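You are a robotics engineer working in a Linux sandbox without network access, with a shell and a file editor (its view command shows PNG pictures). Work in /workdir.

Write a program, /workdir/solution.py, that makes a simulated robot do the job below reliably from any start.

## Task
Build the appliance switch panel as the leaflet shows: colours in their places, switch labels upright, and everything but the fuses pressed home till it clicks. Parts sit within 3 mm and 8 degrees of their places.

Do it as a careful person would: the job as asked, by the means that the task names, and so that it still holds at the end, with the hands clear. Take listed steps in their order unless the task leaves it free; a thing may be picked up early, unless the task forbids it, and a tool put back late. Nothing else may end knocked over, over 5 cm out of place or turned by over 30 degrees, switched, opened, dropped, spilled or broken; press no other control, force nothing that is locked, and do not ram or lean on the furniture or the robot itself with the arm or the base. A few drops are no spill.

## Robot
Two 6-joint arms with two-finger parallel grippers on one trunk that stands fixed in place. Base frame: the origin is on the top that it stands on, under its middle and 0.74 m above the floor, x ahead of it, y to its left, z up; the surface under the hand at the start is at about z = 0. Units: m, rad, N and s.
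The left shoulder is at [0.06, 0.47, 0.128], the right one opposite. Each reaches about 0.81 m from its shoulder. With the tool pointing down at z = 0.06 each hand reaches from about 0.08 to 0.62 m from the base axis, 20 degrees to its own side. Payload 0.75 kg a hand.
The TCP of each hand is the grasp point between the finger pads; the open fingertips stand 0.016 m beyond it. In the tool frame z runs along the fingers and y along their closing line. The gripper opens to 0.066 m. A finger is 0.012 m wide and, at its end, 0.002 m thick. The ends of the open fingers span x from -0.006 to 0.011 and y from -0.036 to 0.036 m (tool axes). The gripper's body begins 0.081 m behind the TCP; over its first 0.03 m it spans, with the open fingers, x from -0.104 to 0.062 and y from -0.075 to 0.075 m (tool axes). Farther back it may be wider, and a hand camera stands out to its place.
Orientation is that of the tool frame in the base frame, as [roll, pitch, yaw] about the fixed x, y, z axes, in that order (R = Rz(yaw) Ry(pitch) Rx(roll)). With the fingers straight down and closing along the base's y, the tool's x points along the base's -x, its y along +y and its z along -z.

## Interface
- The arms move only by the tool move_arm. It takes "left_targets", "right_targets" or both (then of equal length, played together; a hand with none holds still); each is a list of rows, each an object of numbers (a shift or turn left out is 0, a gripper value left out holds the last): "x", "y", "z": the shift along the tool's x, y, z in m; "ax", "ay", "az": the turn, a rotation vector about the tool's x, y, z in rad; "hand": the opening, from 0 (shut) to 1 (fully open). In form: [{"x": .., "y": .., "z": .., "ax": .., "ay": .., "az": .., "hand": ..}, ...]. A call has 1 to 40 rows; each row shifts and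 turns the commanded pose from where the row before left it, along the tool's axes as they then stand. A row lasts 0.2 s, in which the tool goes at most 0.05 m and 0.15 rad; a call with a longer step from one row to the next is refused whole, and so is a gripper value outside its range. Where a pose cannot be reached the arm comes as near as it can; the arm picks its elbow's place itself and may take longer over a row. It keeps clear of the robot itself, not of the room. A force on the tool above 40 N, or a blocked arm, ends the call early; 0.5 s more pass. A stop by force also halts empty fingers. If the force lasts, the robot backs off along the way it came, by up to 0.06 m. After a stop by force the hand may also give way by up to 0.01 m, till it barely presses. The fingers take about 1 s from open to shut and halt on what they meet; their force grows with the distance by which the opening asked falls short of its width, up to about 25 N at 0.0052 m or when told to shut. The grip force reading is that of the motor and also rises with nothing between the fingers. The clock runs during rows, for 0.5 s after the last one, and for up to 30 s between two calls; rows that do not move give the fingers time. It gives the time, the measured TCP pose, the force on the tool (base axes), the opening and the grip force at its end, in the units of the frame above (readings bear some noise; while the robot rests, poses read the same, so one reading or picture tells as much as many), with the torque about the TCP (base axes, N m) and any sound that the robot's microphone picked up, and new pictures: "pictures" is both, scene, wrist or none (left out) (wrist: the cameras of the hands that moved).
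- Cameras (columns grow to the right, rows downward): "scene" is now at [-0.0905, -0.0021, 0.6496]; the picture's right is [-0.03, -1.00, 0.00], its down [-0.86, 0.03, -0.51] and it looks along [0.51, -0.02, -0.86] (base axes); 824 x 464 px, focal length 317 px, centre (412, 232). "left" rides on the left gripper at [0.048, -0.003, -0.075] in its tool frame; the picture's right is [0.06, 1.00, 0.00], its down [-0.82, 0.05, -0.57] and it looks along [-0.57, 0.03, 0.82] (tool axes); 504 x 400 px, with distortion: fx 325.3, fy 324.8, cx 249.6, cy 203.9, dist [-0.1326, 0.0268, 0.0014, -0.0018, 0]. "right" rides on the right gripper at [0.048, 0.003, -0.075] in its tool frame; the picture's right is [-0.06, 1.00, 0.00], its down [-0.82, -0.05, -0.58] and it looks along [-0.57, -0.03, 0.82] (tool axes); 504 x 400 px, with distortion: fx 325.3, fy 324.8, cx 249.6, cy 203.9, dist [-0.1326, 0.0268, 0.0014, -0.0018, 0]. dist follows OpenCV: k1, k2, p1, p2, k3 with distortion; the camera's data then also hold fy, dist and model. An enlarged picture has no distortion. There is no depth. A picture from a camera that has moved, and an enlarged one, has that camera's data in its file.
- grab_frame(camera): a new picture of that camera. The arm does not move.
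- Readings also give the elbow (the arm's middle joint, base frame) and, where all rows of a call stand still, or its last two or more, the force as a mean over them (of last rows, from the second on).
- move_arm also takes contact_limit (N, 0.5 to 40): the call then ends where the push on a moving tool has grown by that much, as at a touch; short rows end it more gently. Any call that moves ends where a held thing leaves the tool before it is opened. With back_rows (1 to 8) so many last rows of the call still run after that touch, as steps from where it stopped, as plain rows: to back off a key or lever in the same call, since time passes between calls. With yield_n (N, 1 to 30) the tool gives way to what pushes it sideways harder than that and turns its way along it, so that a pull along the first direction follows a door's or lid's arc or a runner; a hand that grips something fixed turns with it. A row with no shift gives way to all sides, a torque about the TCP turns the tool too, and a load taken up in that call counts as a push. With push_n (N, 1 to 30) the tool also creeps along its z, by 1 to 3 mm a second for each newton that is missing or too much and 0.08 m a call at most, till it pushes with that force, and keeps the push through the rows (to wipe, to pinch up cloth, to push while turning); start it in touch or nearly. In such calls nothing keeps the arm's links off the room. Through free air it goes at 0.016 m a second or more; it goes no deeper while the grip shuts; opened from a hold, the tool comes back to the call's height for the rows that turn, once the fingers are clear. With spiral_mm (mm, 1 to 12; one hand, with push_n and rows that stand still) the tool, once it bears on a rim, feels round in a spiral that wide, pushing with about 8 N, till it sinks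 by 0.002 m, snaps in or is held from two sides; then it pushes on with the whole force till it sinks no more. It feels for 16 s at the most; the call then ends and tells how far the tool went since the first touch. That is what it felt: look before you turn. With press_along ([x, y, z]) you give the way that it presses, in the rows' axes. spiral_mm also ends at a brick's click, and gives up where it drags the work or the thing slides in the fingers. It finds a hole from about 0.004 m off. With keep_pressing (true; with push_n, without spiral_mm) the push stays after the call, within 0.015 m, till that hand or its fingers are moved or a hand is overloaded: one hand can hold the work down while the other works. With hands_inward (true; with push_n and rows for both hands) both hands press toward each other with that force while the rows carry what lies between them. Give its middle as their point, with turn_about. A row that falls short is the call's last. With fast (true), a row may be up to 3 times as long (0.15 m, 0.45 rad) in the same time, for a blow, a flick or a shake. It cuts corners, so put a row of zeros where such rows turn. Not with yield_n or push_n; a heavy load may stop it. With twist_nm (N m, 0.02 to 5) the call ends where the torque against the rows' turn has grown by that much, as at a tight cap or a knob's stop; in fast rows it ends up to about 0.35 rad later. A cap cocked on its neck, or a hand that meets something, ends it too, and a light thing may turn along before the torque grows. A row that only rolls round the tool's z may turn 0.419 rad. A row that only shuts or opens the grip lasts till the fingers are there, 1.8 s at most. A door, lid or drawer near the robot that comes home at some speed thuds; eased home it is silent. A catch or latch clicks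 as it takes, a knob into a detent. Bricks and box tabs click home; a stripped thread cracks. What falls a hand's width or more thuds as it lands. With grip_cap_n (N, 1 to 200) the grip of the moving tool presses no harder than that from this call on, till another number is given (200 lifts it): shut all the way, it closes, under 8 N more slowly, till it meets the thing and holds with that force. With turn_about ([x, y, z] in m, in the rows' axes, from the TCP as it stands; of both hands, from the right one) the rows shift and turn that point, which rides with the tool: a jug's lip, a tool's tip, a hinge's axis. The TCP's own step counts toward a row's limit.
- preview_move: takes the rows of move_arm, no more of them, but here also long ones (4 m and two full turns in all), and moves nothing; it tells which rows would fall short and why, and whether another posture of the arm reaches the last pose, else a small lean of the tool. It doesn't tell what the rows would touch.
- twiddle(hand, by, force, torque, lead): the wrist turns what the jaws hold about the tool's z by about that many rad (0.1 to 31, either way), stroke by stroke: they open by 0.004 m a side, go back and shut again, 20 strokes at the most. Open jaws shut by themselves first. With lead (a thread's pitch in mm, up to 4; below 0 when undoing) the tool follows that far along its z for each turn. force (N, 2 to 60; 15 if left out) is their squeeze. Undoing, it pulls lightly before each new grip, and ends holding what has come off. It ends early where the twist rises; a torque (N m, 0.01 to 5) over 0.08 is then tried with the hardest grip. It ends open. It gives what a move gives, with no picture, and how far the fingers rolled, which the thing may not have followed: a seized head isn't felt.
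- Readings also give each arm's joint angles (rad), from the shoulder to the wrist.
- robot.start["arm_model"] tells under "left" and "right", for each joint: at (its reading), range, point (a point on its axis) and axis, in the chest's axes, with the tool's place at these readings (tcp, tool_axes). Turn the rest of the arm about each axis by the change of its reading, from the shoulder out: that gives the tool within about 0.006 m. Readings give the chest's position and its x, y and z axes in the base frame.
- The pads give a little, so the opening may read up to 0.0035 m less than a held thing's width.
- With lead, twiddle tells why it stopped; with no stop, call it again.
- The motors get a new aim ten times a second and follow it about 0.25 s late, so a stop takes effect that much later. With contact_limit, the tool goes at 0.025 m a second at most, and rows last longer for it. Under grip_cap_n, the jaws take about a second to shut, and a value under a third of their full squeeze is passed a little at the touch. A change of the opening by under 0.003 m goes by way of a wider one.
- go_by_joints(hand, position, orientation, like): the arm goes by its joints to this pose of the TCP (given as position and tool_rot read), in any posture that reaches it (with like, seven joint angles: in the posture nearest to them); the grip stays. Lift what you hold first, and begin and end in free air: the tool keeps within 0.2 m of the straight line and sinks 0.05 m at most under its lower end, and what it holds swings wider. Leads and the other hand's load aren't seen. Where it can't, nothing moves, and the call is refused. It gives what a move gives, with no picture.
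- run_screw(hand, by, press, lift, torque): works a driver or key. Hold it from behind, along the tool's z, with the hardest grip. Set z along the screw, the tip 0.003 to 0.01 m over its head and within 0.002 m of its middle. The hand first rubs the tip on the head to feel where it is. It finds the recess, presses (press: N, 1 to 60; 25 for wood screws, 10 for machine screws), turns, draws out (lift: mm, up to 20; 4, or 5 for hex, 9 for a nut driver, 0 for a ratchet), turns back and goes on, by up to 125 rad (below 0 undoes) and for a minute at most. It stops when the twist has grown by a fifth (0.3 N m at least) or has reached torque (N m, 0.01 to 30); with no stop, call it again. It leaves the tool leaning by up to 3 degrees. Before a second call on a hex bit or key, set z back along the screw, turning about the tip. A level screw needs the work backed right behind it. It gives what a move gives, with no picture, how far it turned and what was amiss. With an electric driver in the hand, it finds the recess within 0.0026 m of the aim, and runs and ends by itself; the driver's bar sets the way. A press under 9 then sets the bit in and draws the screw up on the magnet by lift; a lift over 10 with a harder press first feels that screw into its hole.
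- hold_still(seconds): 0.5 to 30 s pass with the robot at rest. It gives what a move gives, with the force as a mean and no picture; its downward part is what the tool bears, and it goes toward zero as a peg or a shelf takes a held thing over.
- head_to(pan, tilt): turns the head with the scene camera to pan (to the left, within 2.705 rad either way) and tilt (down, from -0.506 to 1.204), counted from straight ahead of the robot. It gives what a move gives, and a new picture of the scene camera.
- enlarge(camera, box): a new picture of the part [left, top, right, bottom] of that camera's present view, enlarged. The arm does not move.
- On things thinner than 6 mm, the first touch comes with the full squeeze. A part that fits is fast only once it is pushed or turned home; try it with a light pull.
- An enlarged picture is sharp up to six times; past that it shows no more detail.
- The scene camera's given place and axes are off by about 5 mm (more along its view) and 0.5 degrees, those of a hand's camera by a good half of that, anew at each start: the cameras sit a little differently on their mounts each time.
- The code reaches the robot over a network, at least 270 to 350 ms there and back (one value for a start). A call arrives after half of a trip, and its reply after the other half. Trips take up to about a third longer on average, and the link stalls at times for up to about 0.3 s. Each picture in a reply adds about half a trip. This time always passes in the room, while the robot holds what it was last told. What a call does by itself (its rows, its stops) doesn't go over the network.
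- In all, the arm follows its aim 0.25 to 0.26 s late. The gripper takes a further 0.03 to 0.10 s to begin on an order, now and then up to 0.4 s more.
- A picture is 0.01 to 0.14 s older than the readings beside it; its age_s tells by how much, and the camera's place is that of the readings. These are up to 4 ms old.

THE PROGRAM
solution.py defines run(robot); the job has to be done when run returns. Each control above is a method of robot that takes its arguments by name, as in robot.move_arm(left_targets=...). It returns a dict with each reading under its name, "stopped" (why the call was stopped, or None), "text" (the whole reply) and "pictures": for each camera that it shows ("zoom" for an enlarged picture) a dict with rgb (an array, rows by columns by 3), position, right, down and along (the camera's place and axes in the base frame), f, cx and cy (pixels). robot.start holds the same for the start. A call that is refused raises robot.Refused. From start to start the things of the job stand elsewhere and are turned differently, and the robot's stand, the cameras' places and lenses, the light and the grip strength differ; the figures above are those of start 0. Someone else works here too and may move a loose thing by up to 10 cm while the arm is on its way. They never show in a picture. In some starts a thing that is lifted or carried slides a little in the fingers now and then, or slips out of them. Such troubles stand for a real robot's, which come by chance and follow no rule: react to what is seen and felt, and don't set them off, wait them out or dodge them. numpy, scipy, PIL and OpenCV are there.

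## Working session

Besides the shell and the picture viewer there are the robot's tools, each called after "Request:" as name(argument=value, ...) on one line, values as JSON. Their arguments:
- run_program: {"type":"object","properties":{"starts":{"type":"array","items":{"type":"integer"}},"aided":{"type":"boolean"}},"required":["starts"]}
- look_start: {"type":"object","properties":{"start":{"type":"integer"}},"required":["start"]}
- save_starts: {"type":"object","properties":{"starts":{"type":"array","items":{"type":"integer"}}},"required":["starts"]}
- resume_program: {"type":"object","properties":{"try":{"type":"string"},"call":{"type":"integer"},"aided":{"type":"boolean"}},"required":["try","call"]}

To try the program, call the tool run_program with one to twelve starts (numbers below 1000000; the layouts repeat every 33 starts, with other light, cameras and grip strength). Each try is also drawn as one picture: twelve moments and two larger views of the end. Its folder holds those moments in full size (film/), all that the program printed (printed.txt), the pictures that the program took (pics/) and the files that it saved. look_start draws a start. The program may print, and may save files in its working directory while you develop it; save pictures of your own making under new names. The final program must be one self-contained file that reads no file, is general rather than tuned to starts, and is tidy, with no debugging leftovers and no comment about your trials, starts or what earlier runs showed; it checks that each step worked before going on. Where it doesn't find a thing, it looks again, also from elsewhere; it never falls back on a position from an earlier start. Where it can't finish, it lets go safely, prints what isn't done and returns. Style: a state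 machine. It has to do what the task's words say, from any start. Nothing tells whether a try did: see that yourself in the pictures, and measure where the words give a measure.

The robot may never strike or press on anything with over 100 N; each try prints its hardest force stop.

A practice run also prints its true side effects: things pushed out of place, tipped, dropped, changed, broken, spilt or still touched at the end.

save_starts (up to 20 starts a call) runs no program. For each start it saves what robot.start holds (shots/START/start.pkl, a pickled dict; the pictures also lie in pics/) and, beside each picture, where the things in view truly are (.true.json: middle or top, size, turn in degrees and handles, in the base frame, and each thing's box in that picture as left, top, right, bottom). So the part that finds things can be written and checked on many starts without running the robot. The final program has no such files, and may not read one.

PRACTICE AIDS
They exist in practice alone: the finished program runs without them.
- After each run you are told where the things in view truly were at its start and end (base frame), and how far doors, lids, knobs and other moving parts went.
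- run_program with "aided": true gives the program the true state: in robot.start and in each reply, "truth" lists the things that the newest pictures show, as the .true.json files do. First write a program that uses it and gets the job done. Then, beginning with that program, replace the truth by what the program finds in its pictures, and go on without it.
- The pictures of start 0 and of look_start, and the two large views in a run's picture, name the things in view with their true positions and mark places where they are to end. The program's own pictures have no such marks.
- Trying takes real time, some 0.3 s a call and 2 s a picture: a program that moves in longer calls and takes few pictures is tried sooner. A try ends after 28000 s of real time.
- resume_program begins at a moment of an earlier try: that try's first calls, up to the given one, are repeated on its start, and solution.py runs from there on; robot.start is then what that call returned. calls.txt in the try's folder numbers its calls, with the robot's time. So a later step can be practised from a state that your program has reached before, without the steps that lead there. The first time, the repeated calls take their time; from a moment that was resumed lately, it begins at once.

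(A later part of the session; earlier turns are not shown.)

```bash
cd /workdir; cat src/a_geom.py src/b_kin.py src/c_vision.py
```

```text
import math
from itertools import product

import cv2
import numpy as np
from scipy.spatial import ConvexHull
from scipy.spatial.transform import Rotation

MM = 0.001
DEG = math.pi / 180
EX, EY, EZ = np.eye(3)


# ---------------------------------------------------------------- poses

def turn(vector):
    return cv2.Rodrigues(np.asarray(vector, float))[0]


def turn_vector(rot):
    return Rotation.from_matrix(rot).as_rotvec()


def pose(at=(0, 0, 0), rot=None):
    out = np.eye(4)
    out[:3, 3] = at
    if rot is not None:
        out[:3, :3] = rot
    return out


def flat_pose(x, y, z=0.0, yaw=0.0):
    return pose((x, y, z), turn(EZ * yaw))


def inverse(frame):
    return pose(-frame[:3, :3].T @ frame[:3, 3], frame[:3, :3].T)


def carry(frame, points):
    return np.asarray(points) @ frame[:3, :3].T + frame[:3, 3]


def shifted(frame, by):
    return pose(frame[:3, 3] + by, frame[:3, :3])


def nudged(frame, step):
    """The frame shifted by step[:3] and turned about its origin by step[3:], in the outer axes."""
    return pose(frame[:3, 3] + step[:3], turn(step[3:]) @ frame[:3, :3])


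def gap(start, end):
    """The step that nudges start onto end."""
    return np.r_[end[:3, 3] - start[:3, 3], turn_vector(end[:3, :3] @ start[:3, :3].T)]


def heading(frame):
    return math.atan2(frame[1, 0], frame[0, 0])


def lean(frame):
    return math.acos(np.clip(frame[2, 2], -1, 1))


def wrap(angle):
    return (angle + math.pi) % (2 * math.pi) - math.pi


def norm(vector):
    return float(np.linalg.norm(vector))


def unit(vectors):
    return vectors / (np.linalg.norm(vectors, axis=-1, keepdims=True) + 1e-12)


# ---------------------------------------------------------------- arm geometry

UPPER, CRANK, FORE, HAND = 0.300, 0.060, 0.300, 0.200
DOWN = np.diag([-1.0, 1.0, -1.0])


def tool_rot(yaw, tilt=0.0):
    """Fingers down with the camera looking toward yaw; tilt swings the fingertips that way."""
    return turn(EZ * yaw) @ turn(-EY * tilt) @ DOWN


def links(shoulder, joints):
    """The tool's frame, and a point and the axis of each of the six joints."""
    frame, points, axes = pose(shoulder), [], []
    steps = ((0, 0, 0), (0, 0, 0), (CRANK, 0, UPPER), (0, 0, FORE), (0, 0, 0), (0, 0, 0))
    for step, axis, angle in zip(steps, (EZ, EY, EY, EZ, EY, EZ), joints):
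        frame = frame @ pose(step, turn(axis * angle))
        points.append(frame[:3, 3])
        axes.append(frame[:3, :3] @ axis)
    return frame @ pose(EZ * HAND), np.array(points), np.array(axes)


def jacobian(shoulder, joints, point=None):
    tool, points, axes = links(shoulder, joints)
    point = tool[:3, 3] if point is None else point
    return np.vstack([np.cross(axes, point - points).T, axes.T])


def solve_joints(shoulder, tool, roll=0.0, stretch=False):
    """The elbow-up joints for a tool frame, the last one nearest to roll. Out of reach: None, or stretched to it."""
    wrist = tool[:3, 3] - HAND * tool[:3, 2] - shoulder
    upper, span = math.hypot(UPPER, CRANK), norm(wrist)
    if not stretch and not 0.02 < span < upper + FORE:
        return None
    span = min(max(span, 0.02), upper + FORE - 1e-6)
    waist = math.atan2(wrist[1], wrist[0])
    slope = math.atan2(math.hypot(*wrist[:2]), wrist[2])
    lift = slope - math.acos((upper ** 2 + span ** 2 - FORE ** 2) / (2 * upper * span)) - math.atan2(CRANK, UPPER)
    fore = slope + math.acos((FORE ** 2 + span ** 2 - upper ** 2) / (2 * FORE * span))
    rest = (turn(EZ * waist) @ turn(EY * fore)).T @ tool[:3, :3]
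    last = math.atan2(rest[2, 1], -rest[2, 0])
    return np.array([waist, lift, fore - lift, math.atan2(rest[1, 2], rest[0, 2]),
                     math.acos(np.clip(rest[2, 2], -1, 1)), roll + wrap(last - roll)])


# ---------------------------------------------------------------- edge models

class Shape:
    """A rigid thing as edges that a camera can see and convex solids that hide edges. Built in mm."""

    def __init__(self, spacing):
        self.spacing = spacing
        self.rows = np.zeros((0, 16))
        self.walls = []
        self.solids = []
        self.corners = []

    def _add(self, points, along, face_a, face_b, bright, weight):
        n = len(points)
        parts = [np.broadcast_to(p, (n, 3)) for p in (np.asarray(points) * MM, along, face_a, face_b, bright)]
        self.rows = np.vstack([self.rows, np.column_stack(parts + [np.full(n, weight)])])

    def line(self, a, b, face_a, face_b, bright=(0, 0, 0), weight=1.0, count=None):
        """A straight edge between two faces; bright points to its brighter side where that is known."""
        a, b = np.array(a, float), np.array(b, float)
        n = count or max(2, round(norm(b - a) / self.spacing))
        share = (np.arange(n) + 1.0) / (n + 1)
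        self._add(a + share[:, None] * (b - a), unit(b - a), face_a, face_b, bright, weight)

    def rect(self, centre, size, faces=((0, 1), (0, 1)), bright=0, weight=1.0, rot=None):
        """A level rectangle between two faces, each given by the outward and upward part of its normal."""
        rot = np.eye(3) if rot is None else rot
        half = np.array([size[0], size[1], 0.0]) / 2
        for out, side in ((EX, EY), (-EX, EY), (EY, EX), (-EY, EX)):
            self.line(centre + rot @ ((out - side) * half), centre + rot @ ((out + side) * half),
                      *(rot @ (out * a + EZ * b) for a, b in faces), rot @ out * bright, weight)

    def ring(self, centre, diameter, faces=((0, 1), (0, 1)), bright=0, weight=1.0):
        n = max(12, round(math.pi * diameter / self.spacing))
        angle = (np.arange(n) + 0.5) * 2 * math.pi / n
        out = np.column_stack([np.cos(angle), np.sin(angle), np.zeros(n)])
        self._add(centre + out * diameter / 2, np.cross(EZ, out), *(out * a + EZ * b for a, b in faces),
                  out * bright, weight)

    def posts(self, size, low, high, weight=1.0, bevel=0.0):
        """The four upright edges of a box, each split in two by a bevel."""
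        for sx, sy in product((-1, 1), repeat=2):
            x, y, slant = sx * size[0] / 2, sy * size[1] / 2, unit(np.array([sx, sy, 0.0]))
            edges = [(x, y - sy * bevel, EX * sx, slant), (x - sx * bevel, y, slant, EY * sy)]
            for x, y, face_a, face_b in edges if bevel else [(x, y, EX * sx, EY * sy)]:
                self.line((x, y, low), (x, y, high), face_a, face_b, weight=weight)

    def wall(self, diameter, low, high, weight=1.0, at=(0, 0)):
        """The wall of an upright cylinder, whose outline depends on the viewpoint."""
        n = max(2, round((high - low) / self.spacing))
        heights = low + (np.arange(n) + 1.0) / (n + 1) * (high - low)
        self.walls.append((np.array([at[0], at[1], 0.0]) * MM, diameter / 2 * MM, heights * MM, weight))

    def tier(self, size, low, high, under=0.0, over=0.0, weight=1.0, at=(0, 0)):
        """A drum (size is its diameter) or a box with bevels at its foot and top; None leaves that end bare."""
        rim = self.ring if np.isscalar(size) else self.rect
        size, slant, levels = np.array(size, float), math.sqrt(0.5), []
        for z, bevel, up in ((low, under, -1), (high, over, 1)):
            if bevel:
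                rim((*at, z), size - 2 * bevel, ((0, up), (slant, slant * up)), weight=weight)
                rim((*at, z - up * bevel), size, ((1, 0), (slant, slant * up)), weight=weight)
            elif bevel is not None:
                rim((*at, z), size, ((0, up), (1, 0)), weight=weight)
            levels += [(z, size - 2 * (bevel or 0)), (z - up * (bevel or 0), size)]
        if size.ndim:
            self.posts(size, levels[1][0], levels[3][0], weight, min(over or under or 0, 0.5))
            outline = np.array(list(product((-0.5, 0.5), repeat=2)))
        else:
            self.wall(size, levels[1][0], levels[3][0], weight, at)
            outline = np.array([(math.cos(a), math.sin(a)) for a in np.arange(16) * math.pi / 8]) / 2
        self.solid([(*(point + at), z) for z, width in levels for point in outline * width])

    def solid(self, points):
        points = np.asarray(points, float) * MM
        self.solids.append(np.unique(ConvexHull(points).equations.round(7), axis=0))
        self.corners.append(points)

    def box(self, size, low, high, at=(0, 0)):
        self.solid([(at[0] + sx * size[0] / 2, at[1] + sy * size[1] / 2, z)
                    for sx, sy, z in product((-1, 1), (-1, 1), (low, high))])

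    def join(self, other, frame):
        """Takes in another upright shape at this frame."""
        rows = other.rows.copy()
        rows[:, :15] = (rows[:, :15].reshape(-1, 3) @ frame[:3, :3].T).reshape(-1, 15)
        rows[:, :3] += frame[:3, 3]
        self.rows = np.vstack([self.rows, rows])
        self.walls += [(carry(frame, at), *rest) for at, *rest in other.walls]
        self.solids += [planes @ inverse(frame) for planes in other.solids]
        self.corners += [carry(frame, points) for points in other.corners]
        return self

    def edges(self, eye):
        """Rows of point, direction, two faces, bright side and weight that face the eye."""
        sight = unit(eye - self.rows[:, :3])
        facing = np.sort([(sight * self.rows[:, 6:9]).sum(1), (sight * self.rows[:, 9:12]).sum(1)], axis=0)
        alike = (self.rows[:, 6:9] * self.rows[:, 9:12]).sum(1)
        rows = self.rows.copy()
        rows[(facing[0] > 0.1) & (alike > 0.5) & (alike < 0.9), 15] *= 0.25
        found = [rows[facing[1] > np.where(alike > 0.9, 0.12, 0.0)]]
        for at, radius, heights, weight in self.walls:
            away = norm((eye - at)[:2])
            if away < 1.2 * radius:
                continue
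            for sign in (-1, 1):
                angle = math.atan2(*(eye - at)[1::-1]) + sign * math.acos(radius / away)
                rows = np.zeros((len(heights), 16))
                rows[:, :3] = at + radius * np.array([math.cos(angle), math.sin(angle), 0]) + heights[:, None] * EZ
                rows[:, 3:6], rows[:, 15] = EZ, weight
                found.append(rows)
        return np.vstack(found)

    def hides(self, eye, points, margin):
        """Which of the points lie behind the solids, grown by margin, as seen from the eye."""
        hidden = np.zeros(len(points), bool)
        rays = points - eye
        ways = unit(rays)
        for planes, corners in zip(self.solids, self.corners):
            middle = corners.mean(0)
            radius = np.linalg.norm(corners - middle, axis=1).max() + 2 * abs(margin)
            near = ~hidden & ((ways @ (middle - eye)) ** 2 > norm(middle - eye) ** 2 - radius ** 2)
            rate = rays[near] @ planes[:, :3].T
            rate[np.abs(rate) < 1e-12] = 1e-12
            reach = -(planes[:, :3] @ eye + planes[:, 3] - margin) / rate
            enter = np.where(rate < 0, reach, 0).max(1)
            hidden[near] = enter < np.minimum(np.where(rate > 0, reach, 9).min(1), 1)
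        return hidden


class View:
    """A picture with its lens and the frame of its camera (x right, y down, z ahead)."""

    def __init__(self, picture, frame):
        self.rgb = np.ascontiguousarray(picture["rgb"])
        self.soft = cv2.GaussianBlur(self.rgb.astype(np.float32), (0, 0), 0.7)
        self.focal = np.array([picture["f"], picture.get("fy", picture["f"])], float)
        self.centre = np.array([picture["cx"], picture["cy"]], float) - 0.5
        self.dist = np.array(picture["dist"], float) if picture.get("dist") is not None else np.zeros(5)
        self.size = np.array(self.rgb.shape[1::-1])
        self.frame = frame
        self._maps = None

    @property
    def eye(self):
        return self.frame[:3, 3]

    def project(self, points):
        local = (np.atleast_2d(points) - self.eye) @ self.frame[:3, :3]
        x, y = np.clip(local[:, :2] / np.maximum(local[:, 2:], 1e-4), -4, 4).T
        k1, k2, p1, p2, _ = self.dist
        r2 = x * x + y * y
        radial = 1 + k1 * r2 + k2 * r2 * r2
        bent = np.column_stack([x * radial + 2 * p1 * x * y + p2 * (r2 + 2 * x * x),
                                y * radial + p1 * (r2 + 2 * y * y) + 2 * p2 * x * y])
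        return bent * self.focal + self.centre

    def rays(self, pixels):
        plain = (np.atleast_2d(pixels) - self.centre) / self.focal
        plain = cv2.undistortPoints(plain[:, None, :].astype(np.float64), np.eye(3), self.dist)[:, 0]
        return unit(np.column_stack([plain, np.ones(len(plain))])) @ self.frame[:3, :3].T

    def on_level(self, pixels, height):
        rays = self.rays(pixels)
        return self.eye + rays * (height - self.eye[2]) / np.minimum(rays[:, 2:], -1e-3)

    def inside(self, pixels, border=3):
        return ((pixels > border) & (pixels < self.size - 1 - border)).all(-1)

    def colours(self, pixels):
        pixels = np.asarray(pixels, np.float32)
        grid = pixels.reshape(len(pixels), -1, 2)
        out = cv2.remap(self.soft, grid[..., 0], grid[..., 1], cv2.INTER_LINEAR, borderMode=cv2.BORDER_REPLICATE)
        return out.reshape(pixels.shape[:-1] + (3,))

    def edge_maps(self):
        """How edge-like each pixel is across twelve directions: brightening, then either way."""
        if self._maps is None:
            gx, gy = (cv2.Sobel(self.soft, -1, *d, ksize=3, scale=1 / 8) for d in ((1, 0), (0, 1)))
            floor = edge_floor(self.soft.mean(2))
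            total = np.sqrt((gx * gx + gy * gy).mean(2)) + 1e-3
            rising, falling, either = [], [], []
            for angle in np.arange(12) * math.pi / 12:
                slope = gx * math.cos(angle) + gy * math.sin(angle)
                size = np.sqrt((slope * slope).mean(2))
                like = (size / total) ** 8 * size ** 2 / (size ** 2 + 2 * floor ** 2)
                up = slope.sum(2) > 0
                for maps, layer in ((rising, like * up), (falling, like * ~up), (either, like)):
                    maps.append(cv2.GaussianBlur(layer.astype(np.float32), (0, 0), 1.6))
            self._maps = np.array(rising + falling + either)
        return self._maps


def edge_floor(brightness):
    return 1.0 + 0.016 * brightness


class Trace:
    """The edge points of a shape that one view should show, and where the picture has edges near them."""

    def __init__(self, view, shape, frame, blockers=()):
        eye = carry(inverse(frame), view.eye)
        rows = shape.edges(eye)
        rows = rows[~shape.hides(eye, rows[:, :3], -0.25 * MM)]
        points = carry(frame, rows[:, :3])
        keep = view.inside(view.project(points)) & ((points - view.eye) @ view.frame[:3, 2] > 0.02)
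        for other, place, margin in blockers:
            back = inverse(place)
            keep[keep] = ~other.hides(carry(back, view.eye), carry(back, points[keep]), margin)
        self.view, self.rows = view, rows[keep]
        self.place(frame)

    def place(self, frame):
        view, rot = self.view, frame[:3, :3]
        self.points = carry(frame, self.rows[:, :3])
        self.pixels = view.project(self.points)
        run = view.project(self.points + self.rows[:, 3:6] @ rot.T * 1e-4) - self.pixels
        self.along = unit(run)
        self.across = self.along[:, ::-1] * (1, -1)
        side = view.project(self.points + self.rows[:, 12:15] @ rot.T * 1e-4) - self.pixels
        self.sign = np.sign((side * self.across).sum(1).round(9))
        self.weight = self.rows[:, 15]

    def measure(self, reach):
        """Offset to the likeliest edge within reach pixels of each point, and how clear that edge is."""
        steps = np.arange(-math.ceil(reach) - 2, math.ceil(reach) + 2.1, 0.5)
        line = self.pixels[:, None] + steps[None, :, None] * self.across[:, None]
        profile = sum(self.view.colours(line + k * self.along[:, None]) for k in (-1.5, 0, 1.5)) / 3
        slope = profile[:, 2:] - profile[:, :-2]
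        size = np.sqrt((slope * slope).mean(2))
        floor = edge_floor(profile[:, 1:-1].mean(2))
        left, mid, right = size[:, :-2], size[:, 1:-1], size[:, 2:]
        offset = steps[2:-2] + 0.25 * (left - right) / np.minimum(left - 2 * mid + right, -1e-6)
        clear = mid ** 2 / (mid ** 2 + 2 * floor[:, 1:-1] ** 2) * (mid >= left) * (mid > right)
        clear *= self.sign[:, None] * slope[:, 1:-1].sum(2) >= 0
        merit = clear * (mid + 1e-6) ** 0.3 * np.exp(-(steps[2:-2] / reach) ** 2) * (np.abs(offset) < reach + 0.5)
        best = (np.arange(len(merit)), merit.argmax(1))
        found = merit[best] > 0
        return offset[best] * found, clear[best] * found

    def slopes(self, pivot):
        """Pixels across each edge for a shift of the shape and a turn about the pivot."""
        view = self.view
        local = (self.points - view.eye) @ view.frame[:3, :3]
        side = self.across * view.focal / local[:, 2:]
        shift = np.column_stack([side, -(side * local[:, :2]).sum(1) / local[:, 2]]) @ view.frame[:3, :3].T
        return np.hstack([shift, np.cross(self.points - pivot, shift)])


class Fit:
    """A fitted frame, the share of its expected edges that were found and what they tell about it."""

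    def __init__(self, frame, share=0.0, count=0, told=None):
        self.frame, self.share, self.count = frame, share, count
        self.told = np.zeros((6, 6)) if told is None else told


def belief(shift, angle, axes=None):
    """The information matrix of a guess that is good to these spreads along and about the axes."""
    axes = np.kron(np.eye(2), np.eye(3) if axes is None else axes)
    spread = np.r_[np.broadcast_to(shift, 3), np.broadcast_to(angle, 3)]
    return axes @ np.diag(spread ** -2.0) @ axes.T


def refine(views, shape, frame, trust, guess=None, blockers=(), reaches=(5, 3, 2, 1.5)):
    """Moves the frame till the shape's edges lie on those of the views; trust ties it to the guess."""
    guess = frame if guess is None else guess
    fit = Fit(frame)
    for reach in reaches:
        traces = [t for t in (Trace(v, shape, frame, blockers) for v in views) if len(t.rows)]
        if not traces:
            return Fit(frame)
        for _ in range(3):
            slopes = np.vstack([t.slopes(frame[:3, 3]) for t in traces])
            offset, clear = np.hstack([t.measure(reach) for t in traces])
            weight = np.hstack([t.weight for t in traces])
            step, pull = np.zeros(6), trust @ gap(frame, guess)
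            for _ in range(4):
                miss = offset - slopes @ step
                scale = 0.3 * reach
                vote = weight * clear / (1 + (miss / scale) ** 2) ** 1.5 / (3 * scale) ** 2
                told = (slopes.T * vote) @ slopes
                step = np.linalg.solve(told + trust, (slopes.T * vote) @ offset + pull)
            frame = nudged(frame, step)
            for trace in traces:
                trace.place(frame)
        hit = np.minimum(1.5 * clear, 1) * np.exp(-(miss / 1.2) ** 2)
        fit = Fit(frame, float(hit @ weight / weight.sum()), len(weight), told)
    return fit


def slide(view, shape, frame, blockers, reach):
    """The best score of the shape's edges when slid up to reach pixels, and the frame swung there."""
    trace = Trace(view, shape, frame, blockers)
    if len(trace.rows) < 12:
        return 0.0, frame
    pick = np.linspace(0, len(trace.rows) - 1, min(len(trace.rows), 260)).astype(int)
    sign = trace.sign[pick]
    across = trace.across[pick] * np.where(sign < 0, -1, 1)[:, None]
    layer = np.round(np.arctan2(across[:, 1], across[:, 0]) * 12 / math.pi).astype(int) % 24
    layer = np.where(sign == 0, 24 + layer % 12, layer)
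    maps, reach = view.edge_maps(), int(reach)
    score = np.zeros((2 * reach + 1, 2 * reach + 1), np.float32)
    width, height = view.size
    for (u, v), k, weight in zip(np.round(trace.pixels[pick]).astype(int), layer, trace.weight[pick]):
        u0, v0 = max(u - reach, 0), max(v - reach, 0)
        u1, v1 = min(u + reach + 1, width), min(v + reach + 1, height)
        score[v0 - v + reach:v1 - v + reach, u0 - u + reach:u1 - u + reach] += weight * maps[k, v0:v1, u0:u1]
    dv, du = np.unravel_index(score.argmax(), score.shape)
    middle = trace.pixels.mean(0)
    before, after = view.rays([middle, middle + (du - reach, dv - reach)])
    swing = pose(view.eye) @ pose(rot=turn(np.cross(before, after))) @ pose(-view.eye)
    return float(score.max() / trace.weight[pick].sum()), swing @ frame


def search(views, shape, guess, trust, reach, blockers=(), rolls=(0,), depths=(0,), starts=None, keep=3):
    """Finds the shape near the guess: slides it over the first view, then refines the best places."""
    view, tried = views[0], []
    for start, roll, depth in product(starts or [guess], rolls, depths):
        sight = unit(start[:3, 3] - view.eye)
        tried.append(slide(view, shape, nudged(start, np.r_[sight * depth, sight * roll]), blockers, reach))
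    tried.sort(key=lambda t: -t[0])
    fits = [refine(views, shape, frame, trust, guess, blockers) for _, frame in tried[:keep]]
    return max(fits, key=lambda f: f.share)
```

```bash
cd /workdir; cat src/d_parts.py src/e_robot.py
```

```text
# ---------------------------------------------------------------- the kit, in mm

SLOTS = (45, 15, -15, -45)
ROW = 37
DECK = 52
RIM = ((0, 1), (1, 0))
D = dict(hx=142, hy=176, hz=41, bx=180, by=220, cw=36, cl=120, labx=9.2, laby=27.2, pinh=11, pinb=8, pins=5.4, pinc=1.5,
 yx=46, yy=150, yz=8, yhole=18.2, yrx=32.6, yry=20.6, big=8.7, small=6.2, strx=3.6, stry=22, stro=21.1,
 cx=52, cy=156, cz=13, cz0=0, chole=22.6, crx=32.9, cry=23.1,
 bstem=18, bc0=1.3, bz1=22, bfl=26, bz2=24, bc1=.4, bcol=21, bz3=36, bc2=.8, bneck=16, bz4=41, bc3=.75, bbore=10.8, bc4=.8,
 sx=32.1, sy=20, sc0=0.5, sz1=22, sfx=38, sfy=25, sz2=24, sc1=0, sbx=32.2, sby=22.1, sz3=35, sc2=.6, rx=26.2, ry=17, rz=38.1, rt=5.7, barx=4, bary=15, baro=9.6,
 fd=10, fl=38, f1=7.3, f2=31, fbody=10, fc=.85, cd=22, ch=20, cc=1, cc0=0)


def housing_shape(D=D):
    shape = Shape(3.0)
    shape.rect((0, 0, 0), (D['hx'], D['hy']), RIM)
    shape.box((D['hx'], D['hy']), -D['hz'], 0)
    shape.rect((0, 0, -D['hz']), (D['bx'], D['by']), RIM, weight=0.5)
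    for x in (-ROW, ROW):
        shape.rect((x, 0, 0), (D['cw'], D['cl']), bright=1)
    for y in SLOTS:
        shape.rect((0, y, 0), (D['labx'], D['laby']), bright=-1, weight=2)
    shape.spacing = 1.5
    for x, y, width in ((ROW, 68, D['pinb']), (ROW, -68, D['pins']), (9 - ROW, 68, D['pins']), (9 - ROW, -68, D['pinb'])):
        shape.tier(width, 0, D['pinh'], None, D['pinc'], weight=0.3, at=(x, y))
    return shape


def yoke_shape(fused, D=D):
    shape, top = Shape(2.0), D['yz']
    shape.tier((D['yx'], D['yy']), 0, top)
    for y in SLOTS:
        if fused:
            shape.ring((0, y, top), D['yhole'])
        else:
            shape.rect((0, y, top), (D['yrx'], D['yry']))
        shape.rect((-D['stro'], y, top), (D['strx'], D['stry']))
    for y in (68, -68):
        shape.ring((0 if fused else 9, y, top), D['big'] if (y > 0) == fused else D['small'])
    return shape


def cover_shape(fused, D=D):
    shape, top = Shape(2.0), D['cz']
    shape.tier((D['cx'], D['cy']), D['cz0'], top)
    for y in SLOTS:
        if fused:
            shape.ring((0, y, top), D['chole'], bright=1)
        else:
            shape.rect((0, y, top), (D['crx'], D['cry']), bright=1)
    return shape


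def barrel_shape(spacing=1.0, D=D):
    shape = Shape(spacing)
    shape.tier(D['bstem'], 0, D['bz1'], D['bc0'], None)
    shape.tier(D['bfl'], D['bz1'], D['bz2'], D['bc1'], D['bc1'])
    shape.tier(D['bcol'], D['bz2'], D['bz3'], None, D['bc2'])
    shape.tier(D['bneck'], D['bz3'], D['bz4'], None, D['bc3'])
    shape.ring((0, 0, D['bz4'] - D['bc4']), D['bbore'], ((-0.7, 0.7), (-0.7, 0.7)), bright=1)
    shape.ring((0, 0, D['bz4']), D['bbore'] + 2 * D['bc4'], ((0, 1), (-0.7, 0.7)))
    return shape


def switch_shape(spacing=1.0, D=D):
    shape = Shape(spacing)
    shape.tier((D['sx'], D['sy']), 0, D['sz1'], D['sc0'], None)
    shape.tier((D['sfx'], D['sfy']), D['sz1'], D['sz2'], D['sc1'], D['sc1'])
    shape.tier((D['sbx'], D['sby']), D['sz2'], D['sz3'], None, D['sc2'])
    rocker = pose((0, 0, D['rz']), turn(-EY * D['rt'] * DEG))
    shape.rect(rocker[:3, 3], (D['rx'], D['ry']), RIM, rot=rocker[:3, :3])
    shape.rect(carry(rocker, EX * D['baro']), (D['barx'], D['bary']), bright=-1, weight=2, rot=rocker[:3, :3])
    shape.solid(carry(rocker, list(product((-D['rx'] / 2, D['rx'] / 2), (-D['ry'] / 2, D['ry'] / 2), (0, -6)))))
    return shape


def fuse_shape(spacing=0.8, D=D):
    shape = Shape(spacing)
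    shape.tier(D['fd'], 0, D['f1'], D['fc'], None, weight=0.5)
    shape.tier(D['fbody'], D['f1'], D['f2'], None, None)
    shape.tier(D['fd'], D['f2'], D['fl'], None, D['fc'])
    for z in (D['f1'], D['f2']):
        shape.ring((0, 0, z), D['fd'], ((1, 0), (1, 0)))
    return shape


def cap_shape(spacing=1.0, D=D):
    shape = Shape(spacing)
    shape.tier(D['cd'], 0, D['ch'], D['cc0'], D['cc'])
    return shape


def finger_shape(opening):
    """The outline of the fingertips in the tool's frame; opening in m."""
    shape = Shape(0.8)
    for sign in (1, -1):
        front, back, outer, flank, heel = (np.array([x, sign * (opening / MM / 2 + y), z]) for x, y, z in (
            (8.67, -0.13, 16), (-1.22, -0.2, 16), (8.67, 1.5, 16), (13.09, 12.05, -7), (-12.83, 3.03, -16.2)))
        shape.line(front, back, EX, EX, bright=EZ, count=12)
        shape.line(front, outer, EX, EX, bright=EZ, count=3)
        shape.line(outer, flank, EX, EX, bright=EZ, count=24)
        shape.line(back, heel, EX, EX, bright=-EX, count=24)
    return shape


def jaw_shape(opening):
    """What the fingers and their carriages hide, in the tool's frame; opening in m."""
    shape, half = Shape(1.0), opening / MM / 2
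    for sign in (1, -1):
        shape.solid([(x, sign * (half + y), z) for xs, ys, z in (((8.7, -1.2), (-0.1, 1.5), 16), ((23.3, -28.6), (7.4, 36.4), -60))
                     for x in xs for y in ys])
        shape.box((44, 80), -70, -37, at=(-1, sign * (half + 45)))
    return shape


# ---------------------------------------------------------------- the robot

SIDES = ("left", "right")
OPEN = 0.066
TIP = np.array([3.7, 0.0, 16.0]) * MM
STIFFNESS = np.array([170.0, 230.0, 430.0, 90.0, 135.0, 30.0])


def camera_frame(picture):
    u, _, vt = np.linalg.svd(np.column_stack([picture["right"], picture["down"], picture["along"]]))
    return pose(picture["position"], u @ vt)


def weight_torques(shoulder, joints):
    """Roughly what the arm's own weight asks of each joint."""
    tool, points, axes = links(shoulder, joints)
    torques = np.zeros(6)
    for mass, at, count in ((0.8, points[1:3].mean(0), 2), (0.6, points[2:4].mean(0), 3), (0.2, points[4], 3),
                            (0.9, points[4] + 0.08 * tool[:3, 2], 6)):
        torques[:count] += (np.cross(at - points, -9.81 * mass * EZ) * axes).sum(1)[:count]
    return torques


def tool_heading(frame):
    """The yaw of tool_rot that closes the fingers along the same line."""
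    return math.atan2(-frame[0, 1], frame[1, 1])


class Link:
    """The robot's controls with the newest readings, and a count of the clicks heard."""

    def __init__(self, robot):
        self.robot, self.reading, self.clicks, self.pops = robot, robot.start, 0, 0

    def call(self, control, **arguments):
        reply = getattr(self.robot, control)(**arguments)
        if "left_position" in reply:
            self.reading = reply
        self.clicks += reply["text"].count("snap"); self.pops += reply["text"].count("pop")
        return reply


class Calibration:
    """A Kalman filter for what the readings leave out: joint offsets and flex, camera mounts, the housing's place."""

    ARMS = {"left": 0, "right": 18}
    HOUSING, SCENE = slice(36, 42), slice(42, 48)

    def __init__(self):
        arm = np.r_[np.full(6, 0.03), np.array([0.1, 1, 6, 6, 6, 0.1]) * MM, np.full(3, 5 * MM), np.full(3, 0.4 * DEG)]
        housing = (0.3, 0.3, 0.7 * MM, 0.02 * DEG, 0.02 * DEG, 3 * DEG)
        self.state = np.zeros(48)
        self.spread = np.diag(np.r_[arm, arm, housing, np.full(3, 6 * MM), np.full(3, 0.5 * DEG)] ** 2)
        self.state[38] = DECK * MM

    def bend(self, arm, joints, state=None):
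        """How far the joints truly stand from these readings."""
        own = (self.state if state is None else state)[self.ARMS[arm.side]:]
        return own[:6] + own[6:12] * weight_torques(arm.shoulder, joints)

    def tool(self, arm, joints, state=None):
        return links(arm.shoulder, joints + self.bend(arm, joints, state))[0]

    def mount(self, arm, state=None):
        return nudged(arm.mount, (self.state if state is None else state)[self.ARMS[arm.side]:][12:18])

    def housing(self, state=None):
        return nudged(np.eye(4), (self.state if state is None else state)[self.HOUSING])

    def scene(self, given, state=None):
        return given @ nudged(np.eye(4), (self.state if state is None else state)[self.SCENE])

    def expect(self, predict, floor):
        """The frame that predict makes of the state, its slopes by the state, and its information matrix."""
        frame = predict(self.state)
        slopes = np.column_stack([gap(frame, predict(self.state + step)) for step in np.eye(48) * 1e-5]) / 1e-5
        return frame, slopes, np.linalg.inv(slopes @ self.spread @ slopes.T + floor)

    def learn(self, frame, slopes, fit, floor):
        """Takes in a fit of the frame that was expected; returns how surprising it was."""
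        noise = np.linalg.inv(fit.told + belief(0.1, 1.0)) + floor
        miss = gap(frame, fit.frame)
        weight = np.linalg.inv(slopes @ self.spread @ slopes.T + noise)
        surprise = float(miss @ weight @ miss)
        weight = np.linalg.inv(slopes @ self.spread @ slopes.T + noise * max(1.0, surprise / 15))
        gain = self.spread @ slopes.T @ weight
        self.state = self.state + gain @ miss
        self.spread = self.spread - gain @ slopes @ self.spread
        return surprise


class Friction:
    """Learns how far each joint trails its aim: an offset, and a dead band to either side of it."""

    def __init__(self):
        self.offset = np.zeros(6)
        self.band = np.array([3.5, 17.0, 9.0, 3.5, 3.5, 4.5]) * MM
        self.spread = np.array([np.diag([4 * MM, 0.3 * band]) ** 2 for band in self.band])

    def lag(self, load, way):
        sag = np.array([0, -12 + 3.5 * load[1], 6, 0, 0, 0]) * MM
        return sag + self.offset - way * self.band

    def learn(self, miss, way, travel):
        for j in range(6):
            self.spread[j] += np.diag([0.7 * MM + min(0.03 * travel, 4 * MM), 0.03 * self.band[j]]) ** 2
            if way[j]:
                slopes = np.array([1.0, -way[j]])
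                gain = self.spread[j] @ slopes / (slopes @ self.spread[j] @ slopes + (1.2 * MM) ** 2)
                self.offset[j] += gain[0] * miss[j]
                self.band[j] = max(self.band[j] + gain[1] * miss[j], 1 * MM)
                self.spread[j] -= np.outer(gain, slopes @ self.spread[j])


class Arm:
    """One arm, moved by true tool frames: it allows for the calibration and for the joints' friction."""

    def __init__(self, link, calibration, side):
        self.link, self.calibration, self.side = link, calibration, side
        self.shoulder = np.array(link.reading["arm_model"][side]["point"][1]) + link.reading["chest position"]
        self.mount = inverse(self.read_frame()) @ camera_frame(link.reading["pictures"][side])
        self.friction = Friction()
        start = self.read_frame()
        self.aim = pose(start[:3, 3] + 5 * MM * EZ, tool_rot(tool_heading(start)))
        self.short = False

    def read(self, name):
        return self.link.reading[self.side + "_" + name]

    def read_frame(self):
        return pose(self.read("position"), Rotation.from_euler("xyz", self.read("tool_rot")).as_matrix())

    def joints(self):
        roll = self.read("joint angles")[6] * (-1 if self.side == "left" else 1)
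        return solve_joints(self.shoulder, self.read_frame(), roll, stretch=True)

    def tool(self):
        return self.calibration.tool(self, self.joints())

    def opening(self):
        return self.read("grip_width")

    def readings_for(self, tool, roll=0.0):
        joints = solve_joints(self.shoulder, tool, roll, stretch=True)
        return joints - self.calibration.bend(self, joints - self.calibration.bend(self, joints))

    def glide(self, start, end, pace, around=False):
        """Frames that ease from start to end: straight, or round the shoulder with the wrist's roll kept in range."""
        ends = [start, end]
        offsets = [frame[:3, 3] - self.shoulder for frame in ends]
        polar = np.array([(math.atan2(y, x), math.hypot(x, y), z) for x, y, z in offsets])
        yaws = [bearing + wrap(tool_heading(frame) - bearing) for frame, bearing in zip(ends, polar[:, 0])]
        if not around:
            yaws[1] = yaws[0] + wrap(yaws[1] - yaws[0])
        rests = [turn(-EZ * yaw) @ frame[:3, :3] for frame, yaw in zip(ends, yaws)]
        swing = turn_vector(rests[1] @ rests[0].T)
        length = norm(offsets[1] - offsets[0]) * (1.3 if around else 1.0)
        count = math.ceil(1.7 * max(length / pace, (abs(yaws[1] - yaws[0]) + norm(swing)) / 0.14)) + 1
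        frames = []
        for share in np.arange(1, count + 1) / count:
            share -= 0.7 * math.sin(2 * math.pi * share) / (2 * math.pi)
            bearing, radius, height = polar[0] + share * (polar[1] - polar[0])
            offset = np.array([radius * math.cos(bearing), radius * math.sin(bearing), height]) if around else (
                offsets[0] + share * (offsets[1] - offsets[0]))
            rot = turn(EZ * (yaws[0] + share * (yaws[1] - yaws[0]))) @ turn(swing * share) @ rests[0]
            frames.append(pose(self.shoulder + offset, rot))
        return frames

    def go(self, tool, pace=0.03, **options):
        return self.follow(self.glide(self.tool(), tool, pace), **options)

    def follow(self, frames, push=None, **options):
        """Moves through true tool frames; push is a force at the fingertips to build up on the way."""
        before = joints = anchor = self.joints()
        lag = joints - solve_joints(self.shoulder, self.aim, joints[5], stretch=True)
        path = []
        for frame in frames:
            joints = self.readings_for(frame, joints[5])
            path.append(joints)
        way, aims = np.zeros(6), []
        for k, joints in enumerate(path):
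            ahead = path[min(k + 2, len(path) - 1)] - anchor
            moving = np.abs(ahead) > 1 * MM
            way, anchor = np.where(moving, np.sign(ahead), way), np.where(moving, joints, anchor)
            aim = joints - np.where(way, self.friction.lag(weight_torques(self.shoulder, joints), way), lag)
            if push is not None:
                slopes = jacobian(self.shoulder, joints, carry(links(self.shoulder, joints)[0], TIP))
                aim = aim + slopes[:3].T @ push / STIFFNESS * (k + 1) / len(path)
            aims.append(links(self.shoulder, aim)[0])
        reply = self.send(aims, **options)
        if push is None and not self.short:
            self.friction.learn(self.joints() - path[-1], way, norm(path[-1] - before))
        return reply

    def send(self, aims, hand=None, still=0, picture=False, **options):
        """Plays these aims as rows, one after the other."""
        rows = []
        for aim in aims:
            step = gap(self.aim, aim)
            count = math.ceil(max(norm(step[:3]) / 0.049, norm(step[3:]) / 0.148, 1e-9))
            for _ in range(count):
                local = np.kron(np.eye(2), self.aim[:3, :3].T) @ step / count
                rows.append(dict(zip(("x", "y", "z", "ax", "ay", "az"), map(float, local))))
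                self.aim = nudged(self.aim, step / count)
        if hand is not None:
            rows = rows or [{}]
            rows[0]["hand"] = float(np.clip(hand / OPEN, 0, 1))
        rows += [{}] * still
        while rows:
            batch, rows = rows[:40], rows[40:]
            pictures = "wrist" if picture and not rows else "none"
            reply = self.link.call("move_arm", **{self.side + "_targets": batch}, pictures=pictures, **options)
            self.short = bool(reply["stopped"]) or any("out of reach" in key for key in reply)
            if self.short:
                self.aim = self.read_frame()
                break
        return reply

    def view(self, picture):
        return View(picture, self.tool() @ self.calibration.mount(self))

    def jaws(self):
        """The fingers as something that hides edges."""
        return jaw_shape(self.opening()), self.tool(), 0.8 * MM
```

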